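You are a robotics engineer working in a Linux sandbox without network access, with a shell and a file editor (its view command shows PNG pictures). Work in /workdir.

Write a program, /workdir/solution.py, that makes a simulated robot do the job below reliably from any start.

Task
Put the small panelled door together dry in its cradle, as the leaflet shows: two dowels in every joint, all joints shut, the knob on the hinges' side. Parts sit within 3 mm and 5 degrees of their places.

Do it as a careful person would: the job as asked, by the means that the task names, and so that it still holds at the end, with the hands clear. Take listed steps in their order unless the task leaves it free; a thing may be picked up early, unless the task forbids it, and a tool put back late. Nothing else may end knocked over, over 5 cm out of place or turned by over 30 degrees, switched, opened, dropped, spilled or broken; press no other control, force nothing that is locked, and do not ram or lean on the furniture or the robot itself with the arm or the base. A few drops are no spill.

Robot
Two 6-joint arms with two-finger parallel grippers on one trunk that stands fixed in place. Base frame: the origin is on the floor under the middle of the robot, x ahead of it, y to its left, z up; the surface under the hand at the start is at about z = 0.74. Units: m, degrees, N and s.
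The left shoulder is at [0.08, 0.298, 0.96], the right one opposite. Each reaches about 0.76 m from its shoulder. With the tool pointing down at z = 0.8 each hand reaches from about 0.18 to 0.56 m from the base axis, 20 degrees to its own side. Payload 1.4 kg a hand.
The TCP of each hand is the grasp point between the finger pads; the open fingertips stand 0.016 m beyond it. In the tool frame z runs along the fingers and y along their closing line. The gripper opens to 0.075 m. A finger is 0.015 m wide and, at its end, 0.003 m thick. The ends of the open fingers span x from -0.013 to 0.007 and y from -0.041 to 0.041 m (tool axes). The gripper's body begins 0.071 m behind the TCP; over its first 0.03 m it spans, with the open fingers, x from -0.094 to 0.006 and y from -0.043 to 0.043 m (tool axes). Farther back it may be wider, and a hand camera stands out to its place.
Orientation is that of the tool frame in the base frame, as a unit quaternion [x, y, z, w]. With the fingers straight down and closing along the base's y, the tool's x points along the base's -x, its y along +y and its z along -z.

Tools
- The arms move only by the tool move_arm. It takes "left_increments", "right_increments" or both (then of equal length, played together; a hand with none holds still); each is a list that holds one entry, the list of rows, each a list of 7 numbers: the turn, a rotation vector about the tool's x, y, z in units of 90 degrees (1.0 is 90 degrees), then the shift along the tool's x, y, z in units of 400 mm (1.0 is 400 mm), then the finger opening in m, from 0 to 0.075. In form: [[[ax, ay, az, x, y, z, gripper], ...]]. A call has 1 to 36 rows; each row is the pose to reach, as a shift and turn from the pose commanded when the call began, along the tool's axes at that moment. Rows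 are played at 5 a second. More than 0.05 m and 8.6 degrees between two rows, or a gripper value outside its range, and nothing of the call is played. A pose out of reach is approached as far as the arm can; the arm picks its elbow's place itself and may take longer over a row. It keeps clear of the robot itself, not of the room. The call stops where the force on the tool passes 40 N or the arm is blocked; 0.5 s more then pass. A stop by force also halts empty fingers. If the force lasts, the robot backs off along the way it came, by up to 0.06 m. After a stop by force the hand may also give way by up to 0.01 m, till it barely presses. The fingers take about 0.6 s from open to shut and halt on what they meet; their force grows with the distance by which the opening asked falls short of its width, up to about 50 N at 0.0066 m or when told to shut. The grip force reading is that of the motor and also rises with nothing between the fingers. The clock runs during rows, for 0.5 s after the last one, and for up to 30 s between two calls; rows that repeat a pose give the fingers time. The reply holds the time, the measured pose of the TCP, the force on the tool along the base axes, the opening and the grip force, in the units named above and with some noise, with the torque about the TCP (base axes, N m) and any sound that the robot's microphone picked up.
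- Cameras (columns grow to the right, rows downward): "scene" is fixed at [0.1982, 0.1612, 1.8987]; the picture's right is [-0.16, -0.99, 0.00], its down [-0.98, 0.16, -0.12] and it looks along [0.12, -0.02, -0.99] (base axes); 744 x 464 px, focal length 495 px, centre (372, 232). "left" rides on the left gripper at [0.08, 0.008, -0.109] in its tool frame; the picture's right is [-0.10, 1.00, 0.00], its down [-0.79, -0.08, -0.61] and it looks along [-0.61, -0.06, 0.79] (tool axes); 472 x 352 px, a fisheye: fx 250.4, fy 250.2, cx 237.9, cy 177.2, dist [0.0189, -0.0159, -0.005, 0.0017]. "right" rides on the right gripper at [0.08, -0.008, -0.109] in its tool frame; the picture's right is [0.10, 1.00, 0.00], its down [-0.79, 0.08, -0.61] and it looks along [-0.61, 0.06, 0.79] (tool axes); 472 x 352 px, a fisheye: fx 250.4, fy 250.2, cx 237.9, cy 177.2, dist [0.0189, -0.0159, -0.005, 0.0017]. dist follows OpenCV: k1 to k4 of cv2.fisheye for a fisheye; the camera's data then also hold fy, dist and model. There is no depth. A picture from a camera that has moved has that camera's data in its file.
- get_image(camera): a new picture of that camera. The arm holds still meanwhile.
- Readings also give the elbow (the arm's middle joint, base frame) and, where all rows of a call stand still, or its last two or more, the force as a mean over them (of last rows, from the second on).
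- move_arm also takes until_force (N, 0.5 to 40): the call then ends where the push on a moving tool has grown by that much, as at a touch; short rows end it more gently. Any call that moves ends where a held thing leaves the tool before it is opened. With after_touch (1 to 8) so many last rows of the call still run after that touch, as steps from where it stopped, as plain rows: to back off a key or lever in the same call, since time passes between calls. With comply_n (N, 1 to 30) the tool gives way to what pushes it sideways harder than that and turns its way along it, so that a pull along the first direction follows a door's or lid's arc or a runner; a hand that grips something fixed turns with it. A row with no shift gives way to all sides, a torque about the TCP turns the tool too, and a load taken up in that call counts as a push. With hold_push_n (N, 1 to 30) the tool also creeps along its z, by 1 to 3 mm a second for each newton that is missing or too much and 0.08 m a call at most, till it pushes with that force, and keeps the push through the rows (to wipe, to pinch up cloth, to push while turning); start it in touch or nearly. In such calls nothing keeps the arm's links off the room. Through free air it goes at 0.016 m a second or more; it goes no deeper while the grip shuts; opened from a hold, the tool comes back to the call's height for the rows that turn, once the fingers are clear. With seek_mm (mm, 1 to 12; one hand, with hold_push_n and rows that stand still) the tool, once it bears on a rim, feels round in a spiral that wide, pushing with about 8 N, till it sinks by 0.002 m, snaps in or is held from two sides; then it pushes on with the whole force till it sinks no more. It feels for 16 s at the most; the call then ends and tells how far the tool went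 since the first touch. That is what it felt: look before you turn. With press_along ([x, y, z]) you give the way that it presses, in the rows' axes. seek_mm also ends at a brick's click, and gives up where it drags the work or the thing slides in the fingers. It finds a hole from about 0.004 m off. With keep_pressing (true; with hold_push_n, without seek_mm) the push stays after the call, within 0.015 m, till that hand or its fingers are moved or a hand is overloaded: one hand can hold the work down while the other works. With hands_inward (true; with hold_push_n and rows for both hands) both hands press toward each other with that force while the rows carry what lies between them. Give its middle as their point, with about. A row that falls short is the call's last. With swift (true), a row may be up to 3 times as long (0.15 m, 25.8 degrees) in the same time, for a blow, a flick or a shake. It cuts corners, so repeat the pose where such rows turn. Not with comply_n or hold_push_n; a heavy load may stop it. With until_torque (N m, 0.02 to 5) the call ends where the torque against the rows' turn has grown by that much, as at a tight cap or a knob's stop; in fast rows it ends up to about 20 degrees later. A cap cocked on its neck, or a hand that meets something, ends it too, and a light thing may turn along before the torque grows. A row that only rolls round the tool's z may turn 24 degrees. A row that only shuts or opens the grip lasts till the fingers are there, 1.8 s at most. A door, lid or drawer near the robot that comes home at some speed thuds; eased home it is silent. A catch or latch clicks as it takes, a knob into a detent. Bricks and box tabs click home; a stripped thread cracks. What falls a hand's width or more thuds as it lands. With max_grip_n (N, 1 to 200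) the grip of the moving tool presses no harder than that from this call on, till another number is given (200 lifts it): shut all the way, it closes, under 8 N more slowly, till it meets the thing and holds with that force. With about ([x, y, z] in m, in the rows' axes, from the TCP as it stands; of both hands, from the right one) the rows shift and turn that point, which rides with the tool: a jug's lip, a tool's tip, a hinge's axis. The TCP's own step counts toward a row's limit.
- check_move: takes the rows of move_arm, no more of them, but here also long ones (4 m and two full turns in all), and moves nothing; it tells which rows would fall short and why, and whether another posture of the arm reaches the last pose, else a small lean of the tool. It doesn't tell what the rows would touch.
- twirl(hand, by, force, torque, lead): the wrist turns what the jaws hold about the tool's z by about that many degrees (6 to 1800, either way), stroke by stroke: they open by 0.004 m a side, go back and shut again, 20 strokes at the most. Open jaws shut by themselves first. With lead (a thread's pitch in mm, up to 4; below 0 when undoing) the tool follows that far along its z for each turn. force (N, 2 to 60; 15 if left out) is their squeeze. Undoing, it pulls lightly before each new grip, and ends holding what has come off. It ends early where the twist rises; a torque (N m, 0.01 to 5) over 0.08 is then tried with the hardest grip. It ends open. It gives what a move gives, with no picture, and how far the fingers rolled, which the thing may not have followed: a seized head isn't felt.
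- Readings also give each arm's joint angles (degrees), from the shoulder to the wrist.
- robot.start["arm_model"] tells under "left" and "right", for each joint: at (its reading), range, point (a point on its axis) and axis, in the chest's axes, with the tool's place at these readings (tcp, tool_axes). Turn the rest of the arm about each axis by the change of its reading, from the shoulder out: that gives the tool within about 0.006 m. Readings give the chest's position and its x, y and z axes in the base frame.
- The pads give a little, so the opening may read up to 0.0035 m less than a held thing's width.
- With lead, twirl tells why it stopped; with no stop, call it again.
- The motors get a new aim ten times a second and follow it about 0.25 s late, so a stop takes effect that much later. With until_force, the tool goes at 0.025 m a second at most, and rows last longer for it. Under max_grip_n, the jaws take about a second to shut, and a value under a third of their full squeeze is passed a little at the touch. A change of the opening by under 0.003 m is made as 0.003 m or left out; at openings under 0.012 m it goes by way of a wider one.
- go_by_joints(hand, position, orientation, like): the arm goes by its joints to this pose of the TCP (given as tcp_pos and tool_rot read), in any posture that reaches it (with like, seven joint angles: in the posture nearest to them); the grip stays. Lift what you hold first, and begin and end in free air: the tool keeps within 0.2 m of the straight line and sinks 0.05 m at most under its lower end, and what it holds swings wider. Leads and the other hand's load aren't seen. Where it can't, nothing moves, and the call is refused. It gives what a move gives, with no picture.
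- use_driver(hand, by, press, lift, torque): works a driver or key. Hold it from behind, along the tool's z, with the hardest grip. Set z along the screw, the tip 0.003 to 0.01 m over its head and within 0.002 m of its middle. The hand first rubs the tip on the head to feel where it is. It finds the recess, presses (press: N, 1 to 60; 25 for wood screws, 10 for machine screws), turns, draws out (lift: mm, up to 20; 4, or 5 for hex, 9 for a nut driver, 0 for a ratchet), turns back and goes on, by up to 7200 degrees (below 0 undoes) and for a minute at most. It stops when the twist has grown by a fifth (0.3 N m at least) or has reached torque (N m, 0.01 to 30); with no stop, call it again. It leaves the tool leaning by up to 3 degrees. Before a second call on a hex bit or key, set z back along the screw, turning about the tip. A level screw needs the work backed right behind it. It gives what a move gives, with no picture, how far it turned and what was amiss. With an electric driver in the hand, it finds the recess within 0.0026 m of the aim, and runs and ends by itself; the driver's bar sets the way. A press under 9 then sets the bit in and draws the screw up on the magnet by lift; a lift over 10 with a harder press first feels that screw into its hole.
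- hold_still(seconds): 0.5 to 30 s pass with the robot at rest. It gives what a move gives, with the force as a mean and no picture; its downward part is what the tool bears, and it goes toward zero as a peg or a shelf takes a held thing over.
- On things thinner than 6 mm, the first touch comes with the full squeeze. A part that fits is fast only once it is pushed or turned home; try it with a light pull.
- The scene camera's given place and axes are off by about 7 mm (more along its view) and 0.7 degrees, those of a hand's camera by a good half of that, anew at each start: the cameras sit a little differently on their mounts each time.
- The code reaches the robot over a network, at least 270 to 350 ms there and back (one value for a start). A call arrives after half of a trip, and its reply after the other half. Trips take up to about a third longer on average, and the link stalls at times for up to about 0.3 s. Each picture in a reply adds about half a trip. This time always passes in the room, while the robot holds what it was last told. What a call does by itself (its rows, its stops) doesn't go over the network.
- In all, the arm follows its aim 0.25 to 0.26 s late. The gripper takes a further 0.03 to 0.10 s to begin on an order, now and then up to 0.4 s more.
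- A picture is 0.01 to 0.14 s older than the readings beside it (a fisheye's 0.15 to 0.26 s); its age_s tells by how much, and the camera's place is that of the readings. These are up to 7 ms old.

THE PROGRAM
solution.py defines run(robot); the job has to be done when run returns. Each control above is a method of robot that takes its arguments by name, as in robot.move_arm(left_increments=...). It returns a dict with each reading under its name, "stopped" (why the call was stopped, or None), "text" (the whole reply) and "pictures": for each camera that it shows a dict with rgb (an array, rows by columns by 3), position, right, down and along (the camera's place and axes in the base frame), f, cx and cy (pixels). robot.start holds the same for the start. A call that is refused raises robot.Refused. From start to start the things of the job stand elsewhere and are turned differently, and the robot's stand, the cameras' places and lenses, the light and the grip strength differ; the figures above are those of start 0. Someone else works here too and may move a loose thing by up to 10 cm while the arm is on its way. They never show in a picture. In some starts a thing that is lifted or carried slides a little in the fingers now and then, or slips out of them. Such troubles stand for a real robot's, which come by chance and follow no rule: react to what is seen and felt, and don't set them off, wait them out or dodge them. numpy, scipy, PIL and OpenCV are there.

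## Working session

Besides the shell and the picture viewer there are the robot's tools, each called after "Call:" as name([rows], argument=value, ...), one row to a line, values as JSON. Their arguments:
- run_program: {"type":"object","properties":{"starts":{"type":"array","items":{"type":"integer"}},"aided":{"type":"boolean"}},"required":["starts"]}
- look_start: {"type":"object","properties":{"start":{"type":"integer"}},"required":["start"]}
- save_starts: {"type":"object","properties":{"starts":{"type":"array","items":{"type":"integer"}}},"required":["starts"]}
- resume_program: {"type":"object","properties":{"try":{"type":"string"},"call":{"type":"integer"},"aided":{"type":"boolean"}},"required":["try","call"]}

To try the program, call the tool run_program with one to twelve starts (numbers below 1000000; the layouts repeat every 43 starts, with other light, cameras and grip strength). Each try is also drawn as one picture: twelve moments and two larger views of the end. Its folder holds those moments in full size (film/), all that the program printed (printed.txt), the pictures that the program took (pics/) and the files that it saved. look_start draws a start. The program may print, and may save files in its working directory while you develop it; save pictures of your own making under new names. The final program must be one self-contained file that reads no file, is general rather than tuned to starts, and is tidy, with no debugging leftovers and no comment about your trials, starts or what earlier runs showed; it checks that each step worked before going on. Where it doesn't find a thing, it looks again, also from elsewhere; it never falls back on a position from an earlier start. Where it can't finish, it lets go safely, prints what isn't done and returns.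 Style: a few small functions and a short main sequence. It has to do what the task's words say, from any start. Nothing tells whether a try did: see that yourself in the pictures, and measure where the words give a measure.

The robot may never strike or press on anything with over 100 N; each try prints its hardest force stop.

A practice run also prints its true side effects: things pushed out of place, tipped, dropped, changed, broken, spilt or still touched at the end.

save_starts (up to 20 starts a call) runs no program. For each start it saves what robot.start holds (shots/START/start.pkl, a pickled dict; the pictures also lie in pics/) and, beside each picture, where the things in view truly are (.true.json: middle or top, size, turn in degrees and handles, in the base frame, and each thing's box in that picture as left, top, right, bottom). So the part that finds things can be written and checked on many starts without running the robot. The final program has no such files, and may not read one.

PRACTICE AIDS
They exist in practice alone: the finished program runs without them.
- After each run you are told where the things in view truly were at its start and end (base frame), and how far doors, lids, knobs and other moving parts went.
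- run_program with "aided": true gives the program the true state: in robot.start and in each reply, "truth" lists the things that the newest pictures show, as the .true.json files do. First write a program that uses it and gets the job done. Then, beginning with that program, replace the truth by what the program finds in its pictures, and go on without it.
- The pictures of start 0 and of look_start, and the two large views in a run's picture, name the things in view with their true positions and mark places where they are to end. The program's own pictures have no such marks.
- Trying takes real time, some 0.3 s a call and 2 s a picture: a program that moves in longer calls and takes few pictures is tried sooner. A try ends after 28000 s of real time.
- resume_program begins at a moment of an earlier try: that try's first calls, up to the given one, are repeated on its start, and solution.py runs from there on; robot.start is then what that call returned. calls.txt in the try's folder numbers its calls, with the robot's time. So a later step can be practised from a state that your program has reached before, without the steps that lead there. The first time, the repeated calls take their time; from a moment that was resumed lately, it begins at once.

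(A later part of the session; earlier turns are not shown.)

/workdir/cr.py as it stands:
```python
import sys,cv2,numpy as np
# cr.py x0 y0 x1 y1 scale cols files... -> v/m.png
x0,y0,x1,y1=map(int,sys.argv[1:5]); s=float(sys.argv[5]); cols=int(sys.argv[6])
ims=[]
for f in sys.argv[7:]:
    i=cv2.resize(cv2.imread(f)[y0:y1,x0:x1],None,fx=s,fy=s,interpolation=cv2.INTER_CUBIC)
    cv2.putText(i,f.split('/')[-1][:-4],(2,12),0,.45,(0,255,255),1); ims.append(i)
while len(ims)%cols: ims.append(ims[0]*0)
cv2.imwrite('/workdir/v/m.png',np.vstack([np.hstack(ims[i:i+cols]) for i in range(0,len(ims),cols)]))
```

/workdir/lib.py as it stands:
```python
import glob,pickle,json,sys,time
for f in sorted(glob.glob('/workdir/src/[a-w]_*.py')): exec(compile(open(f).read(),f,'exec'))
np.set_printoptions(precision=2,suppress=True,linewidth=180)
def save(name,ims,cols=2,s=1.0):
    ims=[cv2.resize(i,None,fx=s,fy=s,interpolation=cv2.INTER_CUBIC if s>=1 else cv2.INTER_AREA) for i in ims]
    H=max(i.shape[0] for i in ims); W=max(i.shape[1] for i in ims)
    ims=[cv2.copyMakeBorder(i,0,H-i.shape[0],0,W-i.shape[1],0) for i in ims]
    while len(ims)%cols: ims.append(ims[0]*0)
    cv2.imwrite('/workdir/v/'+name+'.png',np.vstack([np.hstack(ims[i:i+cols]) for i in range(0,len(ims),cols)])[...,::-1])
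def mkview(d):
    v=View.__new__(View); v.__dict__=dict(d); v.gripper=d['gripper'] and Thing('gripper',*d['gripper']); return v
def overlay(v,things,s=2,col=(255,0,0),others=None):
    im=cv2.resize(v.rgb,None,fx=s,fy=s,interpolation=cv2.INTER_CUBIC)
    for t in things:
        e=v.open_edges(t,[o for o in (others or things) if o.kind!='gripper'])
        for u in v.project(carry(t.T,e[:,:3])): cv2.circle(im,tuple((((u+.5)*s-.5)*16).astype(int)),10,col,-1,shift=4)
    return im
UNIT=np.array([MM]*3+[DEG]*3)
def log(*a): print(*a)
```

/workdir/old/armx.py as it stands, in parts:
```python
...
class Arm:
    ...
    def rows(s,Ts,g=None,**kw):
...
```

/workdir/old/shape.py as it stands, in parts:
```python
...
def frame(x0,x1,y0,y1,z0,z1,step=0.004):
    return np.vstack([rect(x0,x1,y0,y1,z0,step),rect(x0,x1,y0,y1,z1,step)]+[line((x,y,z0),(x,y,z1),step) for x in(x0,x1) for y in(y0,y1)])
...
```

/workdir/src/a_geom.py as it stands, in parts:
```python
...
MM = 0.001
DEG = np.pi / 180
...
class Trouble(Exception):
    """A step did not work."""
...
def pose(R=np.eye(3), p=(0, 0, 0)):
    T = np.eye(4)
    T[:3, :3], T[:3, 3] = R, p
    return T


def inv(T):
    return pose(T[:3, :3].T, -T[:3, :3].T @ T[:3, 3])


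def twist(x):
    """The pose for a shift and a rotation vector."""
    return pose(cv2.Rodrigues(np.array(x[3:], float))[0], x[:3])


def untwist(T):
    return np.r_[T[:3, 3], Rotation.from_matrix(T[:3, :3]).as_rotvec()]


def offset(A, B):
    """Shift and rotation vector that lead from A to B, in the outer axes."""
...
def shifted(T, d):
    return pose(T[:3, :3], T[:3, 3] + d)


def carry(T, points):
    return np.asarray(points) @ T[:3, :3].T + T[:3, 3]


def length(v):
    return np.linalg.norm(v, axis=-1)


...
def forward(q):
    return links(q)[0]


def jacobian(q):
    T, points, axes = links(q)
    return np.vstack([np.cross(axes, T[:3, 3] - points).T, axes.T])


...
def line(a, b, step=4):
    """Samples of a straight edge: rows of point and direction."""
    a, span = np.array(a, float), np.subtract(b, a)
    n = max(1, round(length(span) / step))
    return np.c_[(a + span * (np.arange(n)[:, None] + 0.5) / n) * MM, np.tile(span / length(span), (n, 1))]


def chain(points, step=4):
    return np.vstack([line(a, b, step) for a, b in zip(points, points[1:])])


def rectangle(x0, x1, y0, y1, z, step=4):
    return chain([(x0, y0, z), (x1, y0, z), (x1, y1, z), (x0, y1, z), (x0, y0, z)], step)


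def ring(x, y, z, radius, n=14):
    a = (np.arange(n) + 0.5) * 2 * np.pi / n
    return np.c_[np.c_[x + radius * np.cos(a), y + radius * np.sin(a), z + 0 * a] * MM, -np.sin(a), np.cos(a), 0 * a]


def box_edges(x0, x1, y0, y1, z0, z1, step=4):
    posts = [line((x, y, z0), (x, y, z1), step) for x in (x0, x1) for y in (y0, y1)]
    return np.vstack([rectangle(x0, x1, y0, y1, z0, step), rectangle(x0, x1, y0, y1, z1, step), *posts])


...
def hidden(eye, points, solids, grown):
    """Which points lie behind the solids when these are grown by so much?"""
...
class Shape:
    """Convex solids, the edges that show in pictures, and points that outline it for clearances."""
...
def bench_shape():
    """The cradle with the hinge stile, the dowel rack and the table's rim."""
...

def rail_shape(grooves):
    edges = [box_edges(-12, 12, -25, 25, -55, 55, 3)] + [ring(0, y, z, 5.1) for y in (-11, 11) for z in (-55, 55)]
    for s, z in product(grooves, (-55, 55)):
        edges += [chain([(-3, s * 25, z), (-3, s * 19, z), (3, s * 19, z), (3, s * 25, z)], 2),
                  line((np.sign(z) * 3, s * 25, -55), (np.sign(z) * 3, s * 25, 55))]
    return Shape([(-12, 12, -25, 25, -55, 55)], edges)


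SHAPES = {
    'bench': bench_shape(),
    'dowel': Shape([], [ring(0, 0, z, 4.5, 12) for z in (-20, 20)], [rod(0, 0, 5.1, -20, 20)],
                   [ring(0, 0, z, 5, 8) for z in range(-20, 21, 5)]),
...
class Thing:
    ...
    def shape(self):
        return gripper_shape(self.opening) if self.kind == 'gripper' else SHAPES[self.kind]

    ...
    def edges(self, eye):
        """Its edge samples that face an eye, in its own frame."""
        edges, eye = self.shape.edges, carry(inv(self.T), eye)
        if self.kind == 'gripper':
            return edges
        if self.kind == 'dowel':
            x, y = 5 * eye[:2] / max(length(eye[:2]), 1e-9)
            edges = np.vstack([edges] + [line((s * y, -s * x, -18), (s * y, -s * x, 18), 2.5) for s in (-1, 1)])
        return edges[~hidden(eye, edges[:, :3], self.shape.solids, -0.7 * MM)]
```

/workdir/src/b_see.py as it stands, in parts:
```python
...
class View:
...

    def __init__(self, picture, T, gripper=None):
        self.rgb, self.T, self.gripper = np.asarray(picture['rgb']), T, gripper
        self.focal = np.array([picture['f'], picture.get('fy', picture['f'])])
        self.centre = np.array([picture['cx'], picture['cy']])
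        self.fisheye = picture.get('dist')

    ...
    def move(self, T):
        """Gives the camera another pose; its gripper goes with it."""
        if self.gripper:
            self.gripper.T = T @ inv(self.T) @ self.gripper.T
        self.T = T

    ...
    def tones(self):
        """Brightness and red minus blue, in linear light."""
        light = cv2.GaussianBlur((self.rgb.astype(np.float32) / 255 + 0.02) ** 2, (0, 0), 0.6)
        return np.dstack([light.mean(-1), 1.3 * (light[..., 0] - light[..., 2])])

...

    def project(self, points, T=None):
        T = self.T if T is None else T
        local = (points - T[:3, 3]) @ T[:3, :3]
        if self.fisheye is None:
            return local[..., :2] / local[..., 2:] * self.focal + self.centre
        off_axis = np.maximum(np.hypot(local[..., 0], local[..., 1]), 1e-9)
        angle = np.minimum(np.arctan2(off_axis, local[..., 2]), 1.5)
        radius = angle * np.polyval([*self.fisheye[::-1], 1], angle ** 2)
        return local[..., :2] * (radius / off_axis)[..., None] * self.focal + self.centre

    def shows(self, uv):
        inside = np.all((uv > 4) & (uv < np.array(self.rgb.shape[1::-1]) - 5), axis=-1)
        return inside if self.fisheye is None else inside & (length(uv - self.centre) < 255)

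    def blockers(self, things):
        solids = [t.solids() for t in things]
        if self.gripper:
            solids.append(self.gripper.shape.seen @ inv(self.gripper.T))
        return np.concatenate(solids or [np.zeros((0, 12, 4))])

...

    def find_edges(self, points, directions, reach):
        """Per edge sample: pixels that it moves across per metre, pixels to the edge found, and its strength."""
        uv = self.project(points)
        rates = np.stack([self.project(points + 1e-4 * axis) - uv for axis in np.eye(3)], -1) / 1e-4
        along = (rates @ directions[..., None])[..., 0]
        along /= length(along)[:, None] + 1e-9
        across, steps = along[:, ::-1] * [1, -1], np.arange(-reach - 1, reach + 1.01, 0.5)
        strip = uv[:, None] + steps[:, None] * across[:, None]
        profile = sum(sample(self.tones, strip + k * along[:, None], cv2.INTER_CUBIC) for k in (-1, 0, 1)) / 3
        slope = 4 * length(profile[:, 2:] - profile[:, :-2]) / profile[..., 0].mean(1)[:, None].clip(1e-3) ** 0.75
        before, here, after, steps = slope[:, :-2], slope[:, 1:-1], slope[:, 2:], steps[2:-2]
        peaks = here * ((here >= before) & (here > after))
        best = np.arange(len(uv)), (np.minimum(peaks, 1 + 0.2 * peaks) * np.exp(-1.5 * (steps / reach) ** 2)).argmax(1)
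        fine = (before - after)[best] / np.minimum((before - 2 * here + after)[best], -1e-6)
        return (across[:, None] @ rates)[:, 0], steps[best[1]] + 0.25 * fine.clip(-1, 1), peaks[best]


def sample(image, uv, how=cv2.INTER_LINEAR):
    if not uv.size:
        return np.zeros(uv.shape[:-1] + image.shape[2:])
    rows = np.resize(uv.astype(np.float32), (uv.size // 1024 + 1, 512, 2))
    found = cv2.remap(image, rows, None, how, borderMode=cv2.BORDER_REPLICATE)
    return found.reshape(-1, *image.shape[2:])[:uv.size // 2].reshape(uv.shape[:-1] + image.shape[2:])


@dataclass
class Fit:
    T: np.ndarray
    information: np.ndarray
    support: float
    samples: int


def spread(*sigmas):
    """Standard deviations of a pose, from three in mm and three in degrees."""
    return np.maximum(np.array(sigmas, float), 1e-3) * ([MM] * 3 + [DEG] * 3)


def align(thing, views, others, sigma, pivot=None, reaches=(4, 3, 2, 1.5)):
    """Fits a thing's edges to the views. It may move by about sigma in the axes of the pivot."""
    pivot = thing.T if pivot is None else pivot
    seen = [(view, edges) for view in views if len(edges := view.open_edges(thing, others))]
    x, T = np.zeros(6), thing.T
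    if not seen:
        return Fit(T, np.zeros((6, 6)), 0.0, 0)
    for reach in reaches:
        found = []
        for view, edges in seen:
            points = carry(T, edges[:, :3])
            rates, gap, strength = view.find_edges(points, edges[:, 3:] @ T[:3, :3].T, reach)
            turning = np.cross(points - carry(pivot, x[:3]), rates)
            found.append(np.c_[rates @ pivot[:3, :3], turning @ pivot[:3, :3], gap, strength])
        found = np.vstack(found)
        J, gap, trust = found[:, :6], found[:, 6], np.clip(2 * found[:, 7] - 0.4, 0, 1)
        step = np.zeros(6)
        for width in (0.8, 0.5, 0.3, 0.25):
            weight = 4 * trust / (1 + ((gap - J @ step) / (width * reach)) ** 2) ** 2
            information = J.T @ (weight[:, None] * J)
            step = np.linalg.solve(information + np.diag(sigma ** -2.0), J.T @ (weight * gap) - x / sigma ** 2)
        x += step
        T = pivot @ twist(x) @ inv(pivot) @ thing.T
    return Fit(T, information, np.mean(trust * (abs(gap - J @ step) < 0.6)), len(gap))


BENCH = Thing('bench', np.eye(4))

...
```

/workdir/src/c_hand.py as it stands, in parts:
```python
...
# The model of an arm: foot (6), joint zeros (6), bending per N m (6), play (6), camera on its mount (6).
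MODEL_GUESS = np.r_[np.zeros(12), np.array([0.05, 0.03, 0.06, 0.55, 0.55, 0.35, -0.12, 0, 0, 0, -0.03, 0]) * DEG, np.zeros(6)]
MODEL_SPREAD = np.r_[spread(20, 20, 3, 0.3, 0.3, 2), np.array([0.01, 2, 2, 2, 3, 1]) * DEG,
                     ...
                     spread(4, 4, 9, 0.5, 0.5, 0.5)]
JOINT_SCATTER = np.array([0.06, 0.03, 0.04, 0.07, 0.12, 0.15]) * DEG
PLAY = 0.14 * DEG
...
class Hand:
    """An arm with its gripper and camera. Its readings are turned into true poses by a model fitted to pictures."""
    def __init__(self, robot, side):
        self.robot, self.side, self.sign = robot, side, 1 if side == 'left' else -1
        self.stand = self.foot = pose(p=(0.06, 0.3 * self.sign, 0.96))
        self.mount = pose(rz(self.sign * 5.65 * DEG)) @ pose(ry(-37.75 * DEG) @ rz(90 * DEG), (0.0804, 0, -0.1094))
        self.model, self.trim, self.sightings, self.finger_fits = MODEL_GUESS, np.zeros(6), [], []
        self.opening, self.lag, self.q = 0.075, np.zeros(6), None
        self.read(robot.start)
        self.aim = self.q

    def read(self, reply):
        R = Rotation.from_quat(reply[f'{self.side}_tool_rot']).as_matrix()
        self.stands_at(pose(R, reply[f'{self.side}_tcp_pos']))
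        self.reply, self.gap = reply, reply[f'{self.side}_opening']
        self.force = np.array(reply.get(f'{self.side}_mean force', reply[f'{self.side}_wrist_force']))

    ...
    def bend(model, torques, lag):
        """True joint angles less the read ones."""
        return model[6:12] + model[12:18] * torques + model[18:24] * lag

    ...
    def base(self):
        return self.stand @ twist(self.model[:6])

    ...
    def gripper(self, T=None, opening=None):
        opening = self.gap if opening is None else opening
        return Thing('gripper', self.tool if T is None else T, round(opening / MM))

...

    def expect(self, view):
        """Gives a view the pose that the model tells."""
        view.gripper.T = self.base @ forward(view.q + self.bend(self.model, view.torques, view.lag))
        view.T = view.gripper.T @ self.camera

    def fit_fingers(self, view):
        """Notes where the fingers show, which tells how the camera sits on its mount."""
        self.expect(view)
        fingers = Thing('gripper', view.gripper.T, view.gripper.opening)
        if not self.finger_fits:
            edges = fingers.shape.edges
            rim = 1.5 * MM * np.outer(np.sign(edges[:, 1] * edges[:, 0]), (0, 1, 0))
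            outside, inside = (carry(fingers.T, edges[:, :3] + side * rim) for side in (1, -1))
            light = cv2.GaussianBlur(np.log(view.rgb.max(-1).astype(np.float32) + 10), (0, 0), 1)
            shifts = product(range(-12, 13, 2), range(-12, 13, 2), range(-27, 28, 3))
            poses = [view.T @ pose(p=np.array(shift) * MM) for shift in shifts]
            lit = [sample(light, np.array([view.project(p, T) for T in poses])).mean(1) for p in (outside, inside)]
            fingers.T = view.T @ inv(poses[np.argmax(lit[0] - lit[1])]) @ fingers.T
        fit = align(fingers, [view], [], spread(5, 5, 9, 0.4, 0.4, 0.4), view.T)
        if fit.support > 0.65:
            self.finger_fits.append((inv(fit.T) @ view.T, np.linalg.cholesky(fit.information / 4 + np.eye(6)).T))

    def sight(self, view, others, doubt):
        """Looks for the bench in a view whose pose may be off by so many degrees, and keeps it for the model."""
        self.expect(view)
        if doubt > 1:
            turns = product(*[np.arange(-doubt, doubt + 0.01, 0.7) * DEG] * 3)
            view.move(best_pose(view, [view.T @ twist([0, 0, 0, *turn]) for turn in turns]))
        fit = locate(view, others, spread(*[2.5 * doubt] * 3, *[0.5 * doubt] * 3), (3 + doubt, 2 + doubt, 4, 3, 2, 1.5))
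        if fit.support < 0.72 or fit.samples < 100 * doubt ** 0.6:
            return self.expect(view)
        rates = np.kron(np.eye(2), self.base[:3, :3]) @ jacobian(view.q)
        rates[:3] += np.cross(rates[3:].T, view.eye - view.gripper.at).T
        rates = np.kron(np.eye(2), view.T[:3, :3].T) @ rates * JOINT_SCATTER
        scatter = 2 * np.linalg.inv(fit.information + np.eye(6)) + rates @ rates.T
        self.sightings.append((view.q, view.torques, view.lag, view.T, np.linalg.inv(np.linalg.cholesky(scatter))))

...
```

```bash
cd /workdir; export OMP_NUM_THREADS=1; mkdir -p old/src2; cp src/*.py old/src2/; python3 - <<'E'
import re
a=open('src/a_geom.py').read()
a=a.replace('''def twist(x):
    """The pose for a shift and a rotation vector."""
    return pose(cv2.Rodrigues(np.array(x[3:], float))[0], x[:3])
''','''def twist(x):
    """The pose for a shift and a rotation vector."""
    return pose(cv2.Rodrigues(np.array(x[3:], float))[0], x[:3])


def twists(rows):
    poses = np.tile(np.eye(4), (len(rows), 1, 1))
    poses[:, :3, :3], poses[:, :3, 3] = Rotation.from_rotvec(rows[:, 3:]).as_matrix(), rows[:, :3]
    return poses
''')
i=a.index('HOLES = '); j=a.index('def rail_shape')
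a=a[:i]+'''JOINTS = (-125, 0, 125)
HOLES = [joint + side for joint in JOINTS for side in (-11, 11)]
STILE_TOP, RAIL_TOP = 45, 155


def cradle_shape():
    """The cradle, with the edges of the table's rim."""
    boxes, edges = [], [rectangle(-255, 415.5, -605.5, 602, 0, 20)]
    for s in (-1, 1):
        boxes += [(-40, 40, s * 151, s * 170, 0, 28.2), (s * 28.2, s * 40, -170, 170, 0, 6)]
        edges += [line((-40, s * 170, z), (40, s * 170, z), 6) for z in (0, 28.2)]
        for t, (near, far) in product((-1, 1), ((33.1, 57), (126.3, 170))):
            boxes += [(t * 13, t * 40, s * near, s * far, 0, 28.2)]
            top = [(13, near), (40, near), (40, far)] + [(13, far)] * (far < 170)
            edges += [chain([(t * x, s * y, 28.2) for x, y in top], 6)]
            edges += [line((t * 40, s * y, 6), (t * 40, s * y, 28.2), 6) for y in (near, far)]
        edges += [line((s * x, a, 6), (s * x, a + 66, 6), 7) for x in (28.2, 40) for a in (-125, -33, 59)]
    return Shape(boxes, edges)


def hinge_stile_shape():
    edges = [rectangle(-12, 12, -150, 150, 22.5, 5)] + [ring(0, y, 22.5, 5.1) for y in HOLES]
    edges += [rectangle(-3, 3, s * 19.2, s * 106, 22.5, 7) for s in (-1, 1)]
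    return Shape([(-12, 12, -150, 150, -22.5, 22.5)], edges)


def rack_shape():
    holes = [ring(x, y, 11, 5.4, 8) for x in (-22.5, 22.5) for y in range(-90, 91, 36)]
    return Shape([(-43, 43, -110, 110, -11, 11)], [box_edges(-43, 43, -110, 110, -11, 11, 7)] + holes)


'''+a[j:]
a=a.replace("    'bench': bench_shape(),\n","    'cradle': cradle_shape(),\n    'hinge stile': hinge_stile_shape(),\n    'rack': rack_shape(),\n")
a=a.replace('''        """Its edge samples that face an eye, in its own frame."""
        edges, eye = self.shape.edges, carry(inv(self.T), eye)
        if self.kind == 'gripper':
            return edges
        if self.kind == 'dowel':''','''        """Its edge samples that face an eye: rows of point and direction."""
        edges, eye = self.shape.edges, carry(inv(self.T), eye)
        if self.kind == 'dowel':''')
a=a.replace('''        return edges[~hidden(eye, edges[:, :3], self.shape.solids, -0.7 * MM)]
''','''        if self.kind != 'gripper':
            edges = edges[~hidden(eye, edges[:, :3], self.shape.solids, -0.7 * MM)]
        return np.c_[carry(self.T, edges[:, :3]), edges[:, 3:] @ self.T[:3, :3].T]
''')
open('src/a_geom.py','w').write(a)

b=open('src/b_see.py').read()
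b=b.replace('''        local = (points - T[:3, 3]) @ T[:3, :3]
        if self.fisheye is None:
            return local[..., :2] / local[..., 2:] * self.focal + self.centre
''','''        local = (points - T[..., None, :3, 3]) @ T[..., :3, :3]
''')
b=b.replace('''        return inside if self.fisheye is None else inside & (length(uv - self.centre) < 255)''','''        return inside & (length(uv - self.centre) < 255)''')
i=b.index('    def blockers'); j=b.index('    def find_edges')
b=b[:i]+'''    def clear(self, points, things):
        """Which points the view shows, past these things and its own gripper."""
        clear = self.shows(self.project(points))
        solids = np.concatenate([self.gripper.shape.seen @ inv(self.gripper.T)] + [t.solids() for t in things])
        points = points[clear]
        points = points + (self.eye - points) * (2.5 * MM / length(self.eye - points))[:, None]
        clear[clear] = ~hidden(self.eye, points, solids, 0.8 * MM)
        return clear

    def open_edges(self, thing, others):
        """The thing's edge samples that this view can see."""
        edges = thing.edges(self.eye)
        if thing.kind == 'gripper':
            return edges
        return edges[self.clear(edges[:, :3], [t for t in others if t is not thing])]

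'''+b[j:]
b=b.replace("def __init__(self, picture, T, gripper=None):","def __init__(self, picture, T, gripper):")
b=b.replace('''        if self.gripper:
            self.gripper.T = T @ inv(self.T) @ self.gripper.T
''','''        self.gripper.T = T @ inv(self.T) @ self.gripper.T
''').replace("picture.get('fy', picture['f'])","picture['fy']").replace("picture.get('dist')","picture['dist']")
i=b.index('@dataclass\nclass Fit')
b=b[:i]+'''@dataclass
class Fit:
    move: np.ndarray
    information: np.ndarray
    support: float
    samples: int


def spread(*sigmas):
    """Standard deviations of a pose, from three in mm and three in degrees."""
    return np.maximum(np.array(sigmas, float), 1e-3) * ([MM] * 3 + [DEG] * 3)


def align(group, views, others, sigma, pivot=None, reaches=(4, 3, 2, 1.5)):
    """Finds how a group of things must move for its edges to fit the views: by about sigma, in the pivot's axes."""
    pivot = group[0].T if pivot is None else pivot
    seen = [(view, np.vstack([view.open_edges(thing, others) for thing in group])) for view in views]
    seen = [(view, edges) for view, edges in seen if len(edges)]
    x, move = np.zeros(6), np.eye(4)
    if not seen:
        return Fit(move, np.zeros((6, 6)), 0.0, 0)
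    for reach in reaches:
        found = []
        for view, edges in seen:
            points = carry(move, edges[:, :3])
            rates, gap, strength = view.find_edges(points, edges[:, 3:] @ move[:3, :3].T, reach)
            turning = np.cross(points - carry(pivot, x[:3]), rates)
            found.append(np.c_[rates @ pivot[:3, :3], turning @ pivot[:3, :3], gap, strength])
        found = np.vstack(found)
        J, gap, trust = found[:, :6], found[:, 6], np.clip(2 * found[:, 7] - 0.4, 0, 1)
        step = np.zeros(6)
        for width in (0.8, 0.5, 0.3, 0.25):
            weight = 4 * trust / (1 + ((gap - J @ step) / (width * reach)) ** 2) ** 2
            information = J.T @ (weight[:, None] * J)
            step = np.linalg.solve(information + np.diag(sigma ** -2.0), J.T @ (weight * gap) - x / sigma ** 2)
        x += step
        move = pivot @ twist(x) @ inv(pivot)
    return Fit(move, information, np.mean(trust * (abs(gap - J @ step) < 0.6)), len(gap))


def locate(view, landmarks, others, sigma, reaches=(4, 3, 2, 1.5)):
    """Corrects a view's pose by the edges of things whose places are known."""
    fit = align(landmarks, [view], others, sigma, view.T, reaches)
    view.move(inv(fit.move) @ view.T)
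    return fit


CRADLE = [Thing('cradle', np.eye(4)), Thing('hinge stile', pose(p=(0, 0, 22.5 * MM)))]


def spot_cradle(view, doubt):
    """Gives a view the pose that lays the cradle best on the wood in it, of many random mixtures of doubt's rows."""
    wood = [rectangle(-7, 7, -145, 145, STILE_TOP, 15), rectangle(-34, 34, -164, 164, 20, 15)]
    wood, table = np.vstack(wood)[:, :3], rectangle(-52, 52, -182, 182, 12, 12)[:, :3]
    points, signs = np.vstack([wood, table]), np.r_[np.full(len(wood), 1 / len(wood)), np.full(len(table), -1 / len(table))]
    picture = np.clip(4 * view.warmth, -1, 1) * (view.rgb.max(-1) > 50)
    random = np.random.default_rng(0)
    poses = view.T[None]
    for count, scale, blur in ((12000, 1.4, 3), (3000, 0.2, 2), (1000, 0.07, 1.5)):
        poses = np.resize(poses, (count, 4, 4)) @ twists(scale * random.normal(size=(count, len(doubt))) @ doubt)
        uv = view.project(points, poses)
        score = (sample(cv2.GaussianBlur(picture.astype(np.float32), (0, 0), blur), uv) * view.shows(uv)) @ signs
        poses = poses[np.argsort(-score)[:15]]
    view.move(poses[0])


def camera_pose(picture):
    axes = np.array([picture['right'], picture['down'], picture['along']]).T
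    return pose(Rotation.from_matrix(axes).as_matrix(), picture['position'])
'''
open('src/b_see.py','w').write(b)

c=open('src/c_hand.py').read()
i=c.index('MODEL_GUESS ='); j=c.index('JOINT_SCATTER')
c=c[:i]+'''MODEL_GUESS = np.r_[0, 0, 0, 0, -0.8, 0, np.zeros(6), 0.05, 0.03, 0.06, 0.55, 0.55, 0.35, -0.12, 0, 0, 0, -0.03, 0, np.zeros(6)] * DEG
MODEL_SPREAD = np.r_[spread(60, 90, 3, 0.3, 0.5, 2), np.array([0.01, 2, 2, 2, 3, 1.5]) * DEG,
                     np.array([0.001, 0.05, 0.08, 0.3, 0.3, 0.1, 0.05, 0.02, 0.02, 0.03, 0.06, 0.06]) * DEG,
                     spread(4, 4, 9, 0.5, 0.5, 0.5)]
BENCH_GUESS = pose(p=(0.47, 0.08, 0.74))
'''+c[j:]
c=c.replace('''        self.stand = self.foot = pose(p=(0.06, 0.3 * self.sign, 0.96))
''','''        self.foot = pose(p=(0.06, 0.3 * self.sign, 0.96))
        self.stand, self.doubts = inv(BENCH_GUESS) @ self.foot, np.diag(MODEL_SPREAD)
''')
i=c.index('    def expect(self'); j=c.index('    def fit_fingers')
c=c[:i]+'''    def predict(self, model, view):
        """The poses of tool and camera that a model tells for a view."""
        tool = self.stand @ twist(model[:6]) @ forward(view.q + self.bend(model, view.torques, view.lag))
        return tool, tool @ self.mount @ twist(model[24:])

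    def expect(self, view):
        view.gripper.T, view.T = self.predict(self.model, view)

'''+c[j:]
c=c.replace("fit = align(fingers, [view], [], spread(5, 5, 9, 0.4, 0.4, 0.4), view.T)","fit = align([fingers], [view], [], spread(5, 5, 9, 0.4, 0.4, 0.4), view.T)")
c=c.replace("self.finger_fits.append((inv(fit.T) @ view.T,","self.finger_fits.append((inv(fit.move @ fingers.T) @ view.T,")
c=c.replace("lit = [sample(light, np.array([view.project(p, T) for T in poses])).mean(1) for p in (outside, inside)]","lit = [sample(light, view.project(p, poses)).mean(1) for p in (outside, inside)]")
c=c.replace("poses = [view.T @ pose(p=np.array(shift) * MM) for shift in shifts]","poses = np.array([view.T @ pose(p=np.array(shift) * MM) for shift in shifts])")
i=c.index('    def sight(self')
c=c[:i]+'''    def sight(self, view):
        """Looks for the cradle in a view, as widely as the model is in doubt, and keeps what shows for the model."""
        self.expect(view)
        scatter = np.kron(np.eye(2), self.base[:3, :3]) @ jacobian(view.q)
        scatter[:3] += np.cross(scatter[3:].T, view.eye - view.gripper.at).T
        scatter = np.kron(np.eye(2), view.T[:3, :3].T) @ scatter * JOINT_SCATTER
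        doubt = [100 * untwist(inv(view.T) @ self.predict(self.model + row / 100, view)[1]) for row in self.doubts]
        doubt = np.vstack([doubt, scatter.T])
        sigma = length(doubt.T)
        unsure = length(sigma[3:]) > 1 * DEG
        if unsure:
            spot_cradle(view, doubt)
        reaches = (10, 8, 6, 4, 3, 2, 1.5) if unsure else (4, 3, 2, 1.5)
        fit = locate(view, CRADLE, CRADLE, np.minimum(2 * sigma, spread(15, 15, 15, 3, 3, 3)), reaches)
        log('  sight', sigma / UNIT, round(fit.support, 2), fit.samples)  # DEV
        if fit.support < 0.62 or fit.samples < (200 if unsure else 30):
            return self.expect(view)
        scatter = 2 * np.linalg.inv(fit.information + np.eye(6)) + scatter @ scatter.T
        self.sightings[view] = view.T, np.linalg.inv(np.linalg.cholesky(scatter))

    def refit(self):
        def misfit(model):
            parts = [weight @ untwist(inv(T) @ self.predict(model, view)[1]) for view, (T, weight) in self.sightings.items()]
            parts += [weight @ untwist(inv(T) @ self.mount @ twist(model[24:])) for T, weight in self.finger_fits]
            parts = [part / (1 + part @ part / 20) ** 0.25 for part in parts]
            return np.concatenate([*parts, (model - MODEL_GUESS) / MODEL_SPREAD])
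        fit = least_squares(misfit, self.model, x_scale=MODEL_SPREAD, max_nfev=10)
        self.model, self.trim = fit.x, np.zeros(6)
        self.doubts = np.linalg.inv(np.linalg.cholesky(fit.jac.T @ fit.jac))

    def learn(self, view):
        """Fits the model anew, also to where the fingers and the cradle show in this view."""
        self.fit_fingers(view)
        self.refit()
        self.sight(view)
        self.refit()

    def review(self, views):
        """Goes over the views once more with the model as it now is."""
        for view in views:
            self.sight(view)
        self.refit()
        if len(self.sightings) < 3 or not self.finger_fits:
            raise Trouble(f'the {self.side} camera does not show the cradle well enough')
        for view in views:
            self.sight(view)
'''
c=c.replace("MODEL_GUESS, np.zeros(6), [], []","MODEL_GUESS, np.zeros(6), {}, []")
open('src/c_hand.py','w').write(c)
E
cat > t_cal.py <<'E'
from lib import *
import lib
def load(run):
    start,calls=pickle.load(open(f'runs/{run}/raw.pkl','rb'))
    class Rb: pass
    rb=Rb(); rb.start=start
    hands={s:Hand(rb,s) for s in ('left','right')}; views={'left':[],'right':[]}
    for name,kw,reply in calls:
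        if name=='get_image':
            c=kw['camera']
            if c!='scene':
                rb.get_image=lambda camera: reply
                views[c].append(hands[c].picture())
        else:
            hands[kw.get('hand') or ('left' if 'left_increments' in kw else 'right')].read(reply)
    return hands,views
if __name__=='__main__':
  verbose=len(sys.argv)==2
  if not verbose: lib.log=lambda *a:None
  for run in sys.argv[1:]:
    hands,views=load(run); t=time.time()
    for s,h in hands.items():
        got=''
        for v in views[s]:
            h.learn(v); got+='x' if v in h.sightings else '.'
        h.review(views[s])
        r=np.array([untwist(inv(T)@h.predict(h.model,v)[1]) for v,(T,w) in h.sightings.items()])/UNIT
        print(run,s,got,len(h.sightings),'foot',h.base[:3,3]/MM,'rms',np.sqrt((r**2).mean(0)),'%.0fs'%(time.time()-t))
    pickle.dump(dict(views=[dict(rgb=v.rgb,T=v.T,focal=v.focal,centre=v.centre,fisheye=v.fisheye,gripper=v.gripper and (v.gripper.T,v.gripper.opening)) for v in views['left']+views['right']],
        hands=[{k:v for k,v in h.__dict__.items() if k not in('robot','reply','sightings')} for h in hands.values()]),open(f'runs/{run}/cal.pkl','wb'))
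E
python3 t_cal.py 019_start18 2>&1 | cut -c1-150 | awk 'NR<=12 || (NR>=34 && NR<=46) || /foot/'
```

```text
  sight [83.93 60.6  35.8   3.56  2.77  2.82] 0.89 450
  sight [1.42 0.86 0.81 0.28 0.28 0.27] 0.91 446
  sight [1.15 1.78 0.9  0.42 0.31 0.21] 0.84 373
  sight [1.56 1.   1.22 0.26 0.21 0.23] 0.91 35
  sight [1.   1.23 1.02 0.3  0.28 0.19] 0.94 495
  sight [0.72 0.44 0.5  0.13 0.19 0.19] 0.87 543
  sight [0.91 0.81 0.61 0.19 0.19 0.23] 0.89 573
  sight [0.62 0.54 0.65 0.18 0.17 0.16] 0.88 49
  sight [0.66 0.58 0.51 0.14 0.18 0.19] 0.95 286
  sight [0.57 0.66 0.57 0.16 0.18 0.16] 0.75 127
  sight [0.61 0.52 0.52 0.17 0.17 0.17] 0.94 48
  sight [0.55 0.27 0.34 0.1  0.16 0.16] 0.94 422
019_start18 left xxxxxxxxxxx 11 foot [-449.29  227.8   219.17] rms [0.27 0.39 0.43 0.08 0.09 0.06] 5s
  sight [85.92 58.41 34.57  3.56  2.77  2.82] 0.21 476
  sight [60.76 76.61 51.41  3.17  3.2   2.83] 0.5 385
  sight [57.21 87.29 35.45  3.13  3.42  2.6 ] 0.85 320
  sight [2.51 4.03 2.32 0.87 0.33 0.39] 0.56 50
  sight [4.73 1.39 2.64 0.37 0.34 0.28] 0.68 82
  sight [1.87 1.38 0.93 0.32 0.27 0.31] 0.84 572
  sight [0.9  0.8  0.77 0.19 0.2  0.2 ] 0.92 452
  sight [0.76 1.03 0.74 0.25 0.23 0.22] 0.95 324
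  sight [0.66 0.59 0.53 0.16 0.18 0.19] 0.86 187
  sight [0.66 0.72 0.62 0.19 0.19 0.16] 0.72 100
  sight [0.58 0.59 0.5  0.17 0.16 0.17] 0.62 48
  sight [0.59 0.29 0.38 0.11 0.16 0.17] 0.89 258
019_start18 right ..x.xxxxxxx 11 foot [-436.14 -368.49  219.61] rms [0.41 0.58 0.64 0.14 0.07 0.13] 10s
```

```bash
cd /workdir; export OMP_NUM_THREADS=1; python3 - <<'E'
c=open('src/c_hand.py').read()
c=c.replace("self.stand, self.doubts = inv(BENCH_GUESS) @ self.foot, np.diag(MODEL_SPREAD)\n","self.stand, self.spread = inv(BENCH_GUESS) @ self.foot, MODEL_SPREAD\n")
c=c.replace("(model - MODEL_GUESS) / MODEL_SPREAD])","(model - MODEL_GUESS) / self.spread])")
c=c.replace('''    def predict(self''','''    def stands_beside(self, other):
        """Takes the bench's place over from the other arm."""
        self.stand = shifted(self.stand, other.model[:3] * (1, 1, 0))
        self.spread = np.r_[15 * MM, 15 * MM, MODEL_SPREAD[2:]]

    def predict(self''')
open('src/c_hand.py','w').write(c)
t=open('t_cal.py').read()
t=t.replace("        got=''\n","        got=''\n        if s=='right': h.stands_beside(hands['left'])\n")
open('t_cal.py','w').write(t)
E
(python3 t_cal.py 019_start{0,2,3,16,18,21} > /tmp/a.txt 2>&1 &  python3 t_cal.py 019_start{23,31,32,42,26,12} > /tmp/b.txt 2>&1; wait); cat /tmp/a.txt /tmp/b.txt
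```

```text
019_start0 left xxxxxxxxxxxx 12 foot [-431.69   76.04  217.7 ] rms [0.34 0.45 0.32 0.07 0.07 0.07] 6s
019_start0 right .xxxxxxxxxx 11 foot [-434.68 -520.18  221.39] rms [0.35 0.29 0.21 0.04 0.06 0.05] 10s
019_start2 left xxxxxxxxxxxx 12 foot [-333.97  230.28  220.2 ] rms [0.42 0.46 0.44 0.07 0.08 0.07] 6s
019_start2 right xxxx.xxxxx. 9 foot [-331.63 -367.41  219.  ] rms [0.36 0.44 0.35 0.05 0.09 0.05] 11s
019_start3 left xxxxxxxxxxx 11 foot [-506.98  234.26  217.67] rms [0.44 0.46 0.46 0.09 0.08 0.06] 6s
019_start3 right .xxxxxxxxx. 10 foot [-480.01 -369.31  219.46] rms [0.42 0.45 0.34 0.08 0.07 0.07] 10s
019_start16 left xxxxxxxxxxxx 12 foot [-445.99  125.22  220.42] rms [0.33 0.34 0.41 0.09 0.08 0.07] 6s
019_start16 right ..x..xxxxxx 10 foot [-445.25 -469.45  220.93] rms [0.45 0.34 0.26 0.05 0.08 0.06] 10s
019_start18 left xxxxxxxxxxx 11 foot [-449.29  227.8   219.17] rms [0.27 0.39 0.43 0.08 0.09 0.06] 5s
019_start18 right .xxxxxxxxxx 11 foot [-436.54 -368.34  220.34] rms [0.37 0.53 0.37 0.07 0.03 0.07] 10s
019_start21 left xxxxxxxxxxxx 12 foot [-335.04  234.49  225.71] rms [0.9  0.67 0.84 0.13 0.13 0.12] 7s
019_start21 right .xxxxxxxxxx 11 foot [-341.8  -372.62  220.61] rms [0.46 0.21 0.31 0.07 0.08 0.09] 13s
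019_start23 left xxxxxxxxxxxx 12 foot [-420.21  180.03  214.97] rms [0.37 0.4  0.44 0.07 0.07 0.07] 6s
Traceback (most recent call last):
  File "/workdir/t_cal.py", line 27, in <module>
    h.review(views[s])
    ~~~~~~~~^^^^^^^^^^
  File "/workdir/src/c_hand.py", line 197, in review
    raise Trouble(f'the {self.side} camera does not show the cradle well enough')
lib.Trouble: the right camera does not show the cradle well enough
```

```bash
cd /workdir; export OMP_NUM_THREADS=1; python3 t_cal.py 019_start23 2>&1 | cut -c1-150 | awk 'NR>=37 && NR<=50'; python3 cr.py 0 0 472 352 0.7 4 $(ls runs/019_start23/pics/*right.png | tail -11 | head -8)
```

```text
019_start23 left xxxxxxxxxxxx 12 foot [-420.21  180.03  214.97] rms [0.37 0.4  0.44 0.07 0.07 0.07] 6s
  sight [18.28 14.65 13.98  3.56  2.77  2.82] 0.17 270
  sight [17.13 18.39 18.66  3.22  3.14  2.83] 0.62 324
  sight [16.75 18.47 16.62  3.17  3.36  2.64] 0.15 432
  sight [17.69 14.94 13.74  3.48  2.67  2.97] 0.26 232
  sight [16.22 18.53 15.42  3.13  3.53  2.41] 0.36 108
  sight [18.73 14.5  16.8   3.51  3.09  2.51] 0.41 585
  sight [19.26 14.74 17.42  3.47  2.86  2.82] 0.28 478
  sight [17.33 15.8  11.61  3.51  2.7   2.9 ] 0.64 357
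  sight [1.47 1.59 1.65 0.41 0.68 0.51] 0.21 331
  sight [1.73 1.25 2.39 0.85 0.5  0.33] 0.17 326
  sight [1.56 1.53 1.57 0.48 0.41 0.31] 0.23 130
  sight [3.06 3.51 1.65 0.35 0.39 0.29] 0.22 328
  sight [6.35 1.81 3.23 0.62 0.43 0.28] 0.17 443
```

View /workdir/v/m.png

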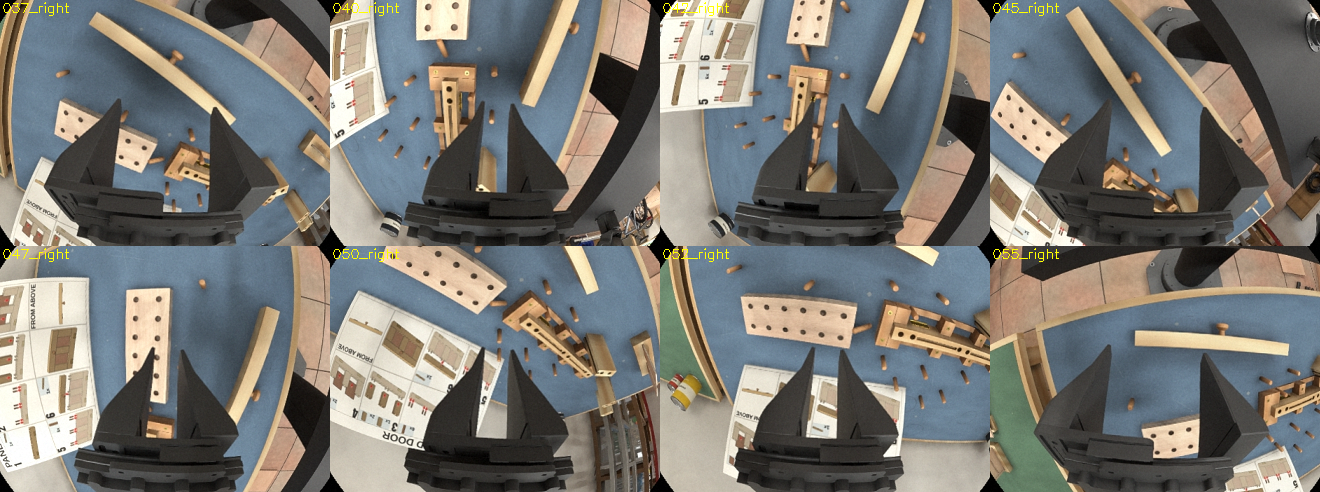

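```bash
cd /workdir; export OMP_NUM_THREADS=1; cat > t1.py <<'E'
from t_cal import *
lib.log=lambda *a:None
hands,views=load('019_start23')
h=hands['right']; h.stand=shifted(h.stand,np.array([-420.2+410,180-220,0])*MM); h.spread=np.r_[15*MM,15*MM,MODEL_SPREAD[2:]]
ims=[]
real=lib.spot_cradle
def spy(view,doubt):
    T0=view.T; a=overlay(view,CRADLE,1,(0,255,0)); real(view,doubt); b=overlay(view,CRADLE,1); ims.append(np.where((b!=view.rgb).any(-1,keepdims=True),b,a)); print(untwist(inv(T0)@view.T)/UNIT)
lib.spot_cradle=spy
for v in views['right'][:8]:
    h.fit_fingers(v); h.refit(); h.sight(v); h.sightings={}
save('m',[ims[k] for k in (1,2,5,6)],2,1.4)
E
python3 t1.py
```

```text
[20.16  5.39  0.45  5.9  -0.65 11.29]
[ -7.41 -32.98 -26.21  -5.31   5.59  -0.92]
[ 12.59  49.36   9.04 -10.69  -1.95   1.55]
[-66.28   6.45   6.16   0.6    7.4    2.02]
[  1.63  49.5  -46.22 -10.87  -8.8   -0.78]
[-30.9  -18.46  20.24   3.31   6.68   6.54]
[-29.9    3.47  10.82   6.02   5.12   0.27]
[45.25  9.98 28.01  9.37  5.25 -1.3 ]
```

View /workdir/v/m.png

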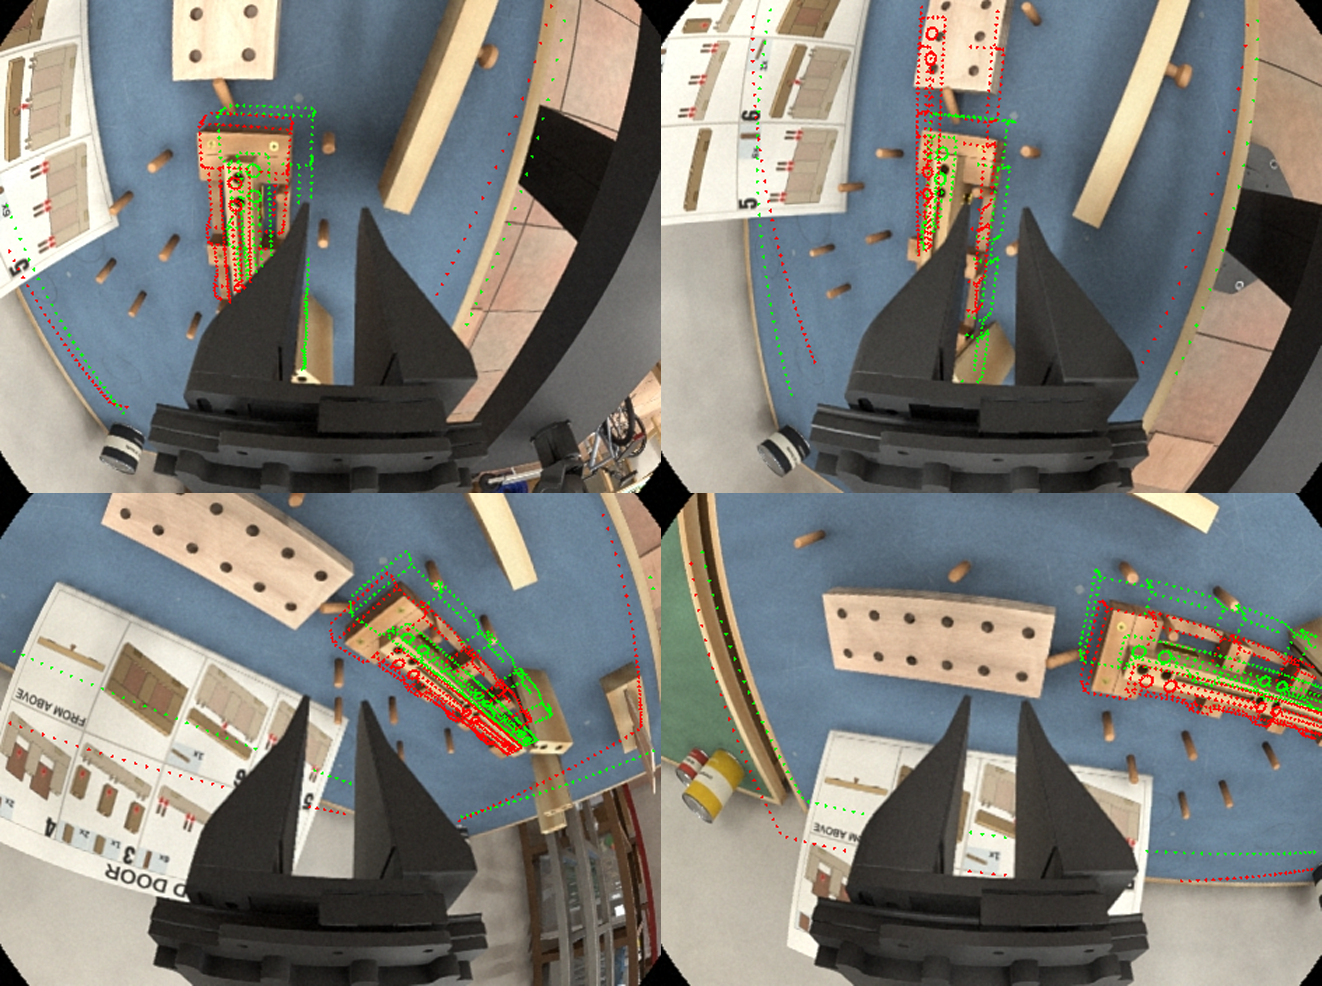

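```bash
cd /workdir; export OMP_NUM_THREADS=1; python3 - <<'E'
b=open('src/b_see.py').read()
i=b.index('def spot_cradle'); j=b.index('def camera_pose')
b=b[:i]+'''def search(view, edges, doubt):
    """Gives a view the pose that lays edges best on the picture's, among random mixtures of the rows of doubt."""
    run = view.project(edges[:, :3] + 1e-4 * edges[:, 3:]) - view.project(edges[:, :3])
    layer = np.round(np.arctan2(run[:, 0], -run[:, 1]) / np.pi * 8) % 8
    layer = np.outer(layer, (0, len(view.rgb)))
    random, mixtures = np.random.default_rng(0), np.zeros((1, len(doubt)))
    for count, scale, leeway in ((9000, 1.3, 5), (3000, 0.35, 4), (2000, 0.2, 2), (1500, 0.1, 1)):
        mixtures = np.resize(mixtures, (count, len(doubt)))
        mixtures[30:] += scale * random.normal(size=mixtures[30:].shape)
        poses = view.T @ twists(mixtures @ doubt)
        uv = view.project(edges[:, :3], poses)
        score = (sample(view.slopes(leeway), uv + layer) * view.shows(uv)).mean(1) - 0.003 * (mixtures ** 2).sum(1)
        order = np.argsort(-score)[:30]
        mixtures = mixtures[order]
    view.move(poses[order[0]])


'''+b[j:]
b=b.replace('''    def project(self''','''    def slopes(self, leeway):
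        """Eight pictures, one under the other: where edges of each direction lie within so many pixels."""
        du, dv = np.gradient(self.tones, axis=(1, 0))
        slopes = np.dstack([length(du * np.cos(a) + dv * np.sin(a)) for a in np.arange(8) * np.pi / 8])
        steepest = slopes.max(-1, keepdims=True) + 1e-9
        slopes = np.clip(8 * steepest / self.tones[..., :1] ** 0.75 - 0.4, 0, 1) * (slopes / steepest) ** 6
        slopes = cv2.GaussianBlur(cv2.dilate(slopes.astype(np.float32), np.ones((2 * leeway - 1,) * 2)), (0, 0), leeway / 2)
        return np.vstack(np.moveaxis(slopes - 0.7 * slopes.mean(-1, keepdims=True), -1, 0))

    def project(self''')
open('src/b_see.py','w').write(b)
c=open('src/c_hand.py').read()
c=c.replace('''        if unsure:
            spot_cradle(view, doubt)
        reaches = (10, 8, 6, 4, 3, 2, 1.5) if unsure else (4, 3, 2, 1.5)
''','''        edges = np.vstack([view.open_edges(thing, CRADLE) for thing in CRADLE])
        if len(edges) < (250 if unsure else 30):
            return
        if unsure:
            search(view, edges[::1 + len(edges) // 300], np.linalg.cholesky(doubt.T @ doubt).T)
        reaches = (4, 3, 3, 2, 1.5)
''').replace("if fit.support < 0.62 or fit.samples < (200 if unsure else 30):","if fit.support < (0.72 if unsure else 0.6):")
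open('src/c_hand.py','w').write(c)
E
cat > t1.py <<'E'
from t_cal import *
out=[]
lib.log=lambda *a:out.append('%.2f'%a[2]) if a[0]=='  sight' else None
for st in sys.argv[1:]:
  hands,views=load('019_start'+st)
  known={'0':(-432,76),'2':(-334,230),'3':(-500,234),'16':(-446,125),'18':(-449,228),'21':(-335,234),'23':(-420,180)}
  for s,h in hands.items():
    if s=='right':
        k=known[st]; h.stand=shifted(h.stand,np.array([k[0]+410,k[1]-220,0])*MM); h.spread=np.r_[15*MM,15*MM,MODEL_SPREAD[2:]]
    out.clear(); t=time.time()
    for v in views[s][:7]:
        h.fit_fingers(v); h.refit(); h.sight(v); h.sightings={}
    print(st,s,' '.join(out),'%.0fs'%(time.time()-t))
E
(python3 t1.py 0 2 3 > /tmp/a.txt 2>&1 & python3 t1.py 16 18 21 23 > /tmp/b.txt 2>&1; wait); cat /tmp/a.txt /tmp/b.txt
```

```text
0 left 0.57 0.89 0.87 0.55 0.85 0.82 4s
0 right 0.92 0.83 0.94 3s
2 left 0.92 0.90 0.83 0.93 0.77 0.84 4s
2 right 0.79 0.91 0.83 0.74 0.80 0.75 4s
3 left 0.91 0.90 0.88 0.93 0.85 0.88 4s
3 right 0.86 0.92 0.88 0.82 0.88 3s
16 left 0.63 0.87 0.89 0.92 0.84 0.83 4s
16 right 0.84 0.90 2s
18 left 0.94 0.74 0.84 0.94 0.87 0.88 4s
18 right 0.88 0.94 0.89 0.84 0.92 3s
21 left 0.90 0.90 0.81 0.93 0.80 0.79 4s
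21 right 0.92 0.81 0.83 0.83 0.89 3s
23 left 0.85 0.85 0.81 0.83 0.88 0.82 0.83 4s
23 right 0.94 0.87 0.82 0.89 3s
```

```bash
cd /workdir; export OMP_NUM_THREADS=1; (python3 t_cal.py 019_start{0,2,3,16,18,21} > /tmp/a.txt 2>&1 &  python3 t_cal.py 019_start{23,31,32,42,26,12} > /tmp/b.txt 2>&1; wait); cat /tmp/a.txt /tmp/b.txt | cut -c10-
```

```text
0 left .xxxxxxxxxxx 12 foot [-431.72   76.07  217.65] rms [0.34 0.45 0.32 0.07 0.07 0.07] 6s
0 right .xxxxxxxxxx 11 foot [-434.69 -520.19  221.39] rms [0.35 0.28 0.21 0.04 0.06 0.04] 11s
2 left xxxxxxxxxxxx 12 foot [-333.98  230.28  220.19] rms [0.42 0.45 0.44 0.07 0.08 0.07] 7s
2 right xxxx.xxxxx. 9 foot [-331.69 -367.48  219.06] rms [0.35 0.45 0.34 0.05 0.09 0.05] 11s
3 left xxxxxxxxxxx 11 foot [-506.98  234.25  217.64] rms [0.44 0.45 0.47 0.09 0.08 0.06] 6s
3 right xxxxxxxxxx. 10 foot [-480.2  -369.29  219.46] rms [0.41 0.44 0.34 0.08 0.07 0.07] 11s
16 left ..x.xxxxxxxx 12 foot [-445.98  125.2   220.27] rms [0.33 0.35 0.41 0.09 0.08 0.07] 7s
16 right .....xxxxxx 10 foot [-445.89 -469.68  221.21] rms [0.39 0.31 0.29 0.05 0.08 0.06] 11s
18 left xxxxxxxxxxx 11 foot [-449.4   227.76  219.07] rms [0.29 0.38 0.43 0.07 0.08 0.06] 6s
18 right xxxxxxxxxxx 11 foot [-436.6  -368.31  220.21] rms [0.37 0.42 0.37 0.08 0.04 0.06] 11s
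21 left xxxxxxxxxxxx 12 foot [-334.54  233.    220.18] rms [0.49 0.5  0.51 0.09 0.08 0.12] 7s
21 right xxxxxxxxxxx 11 foot [-342.31 -372.68  220.84] rms [0.42 0.23 0.32 0.07 0.08 0.09] 12s
23 left xxxxxxxxxxxx 12 foot [-420.21  180.03  214.96] rms [0.37 0.41 0.44 0.07 0.07 0.07] 6s
23 right .xxxxxxxxxx 11 foot [-420.12 -420.47  216.05] rms [0.55 0.3  0.69 0.11 0.15 0.09] 12s
31 left xxxxxxxxxxxx 12 foot [-377.76  177.77  218.75] rms [0.35 0.51 0.4  0.09 0.08 0.08] 6s
31 right xxxxxxxxxx. 10 foot [-391.19 -423.02  219.98] rms [0.38 0.59 0.47 0.1  0.09 0.12] 11s
32 left xxx.xxx.xxx 9 foot [-504.16  379.89  219.03] rms [0.4  0.44 0.61 0.09 0.1  0.06] 5s
32 right xxx.xxxxxxx 10 foot [-493.19 -218.82  219.17] rms [0.3  0.3  0.3  0.09 0.07 0.06] 10s
42 left xxxxxxxxxxxx 12 foot [-327.08  282.44  223.38] rms [0.81 0.69 1.01 0.11 0.1  0.12] 8s
42 right xxxxxxxxxxx 11 foot [-333.2  -317.61  220.52] rms [0.38 0.37 0.3  0.06 0.05 0.07] 14s
26 left .xxxxxxxxxxx 12 foot [-489.22  175.4   218.95] rms [0.33 0.37 0.38 0.09 0.08 0.06] 6s
26 right .xx.xxxxx. 8 foot [-498.8  -421.42  220.65] rms [0.38 0.41 0.25 0.05 0.08 0.07] 9s
12 left xxxxxxxxxxxx 12 foot [-374.38  180.05  218.86] rms [0.38 0.46 0.4  0.1  0.08 0.08] 7s
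12 right xxxxxxxxxxx 11 foot [-374.19 -422.66  217.93] rms [0.36 0.38 0.27 0.06 0.05 0.06] 13s
```

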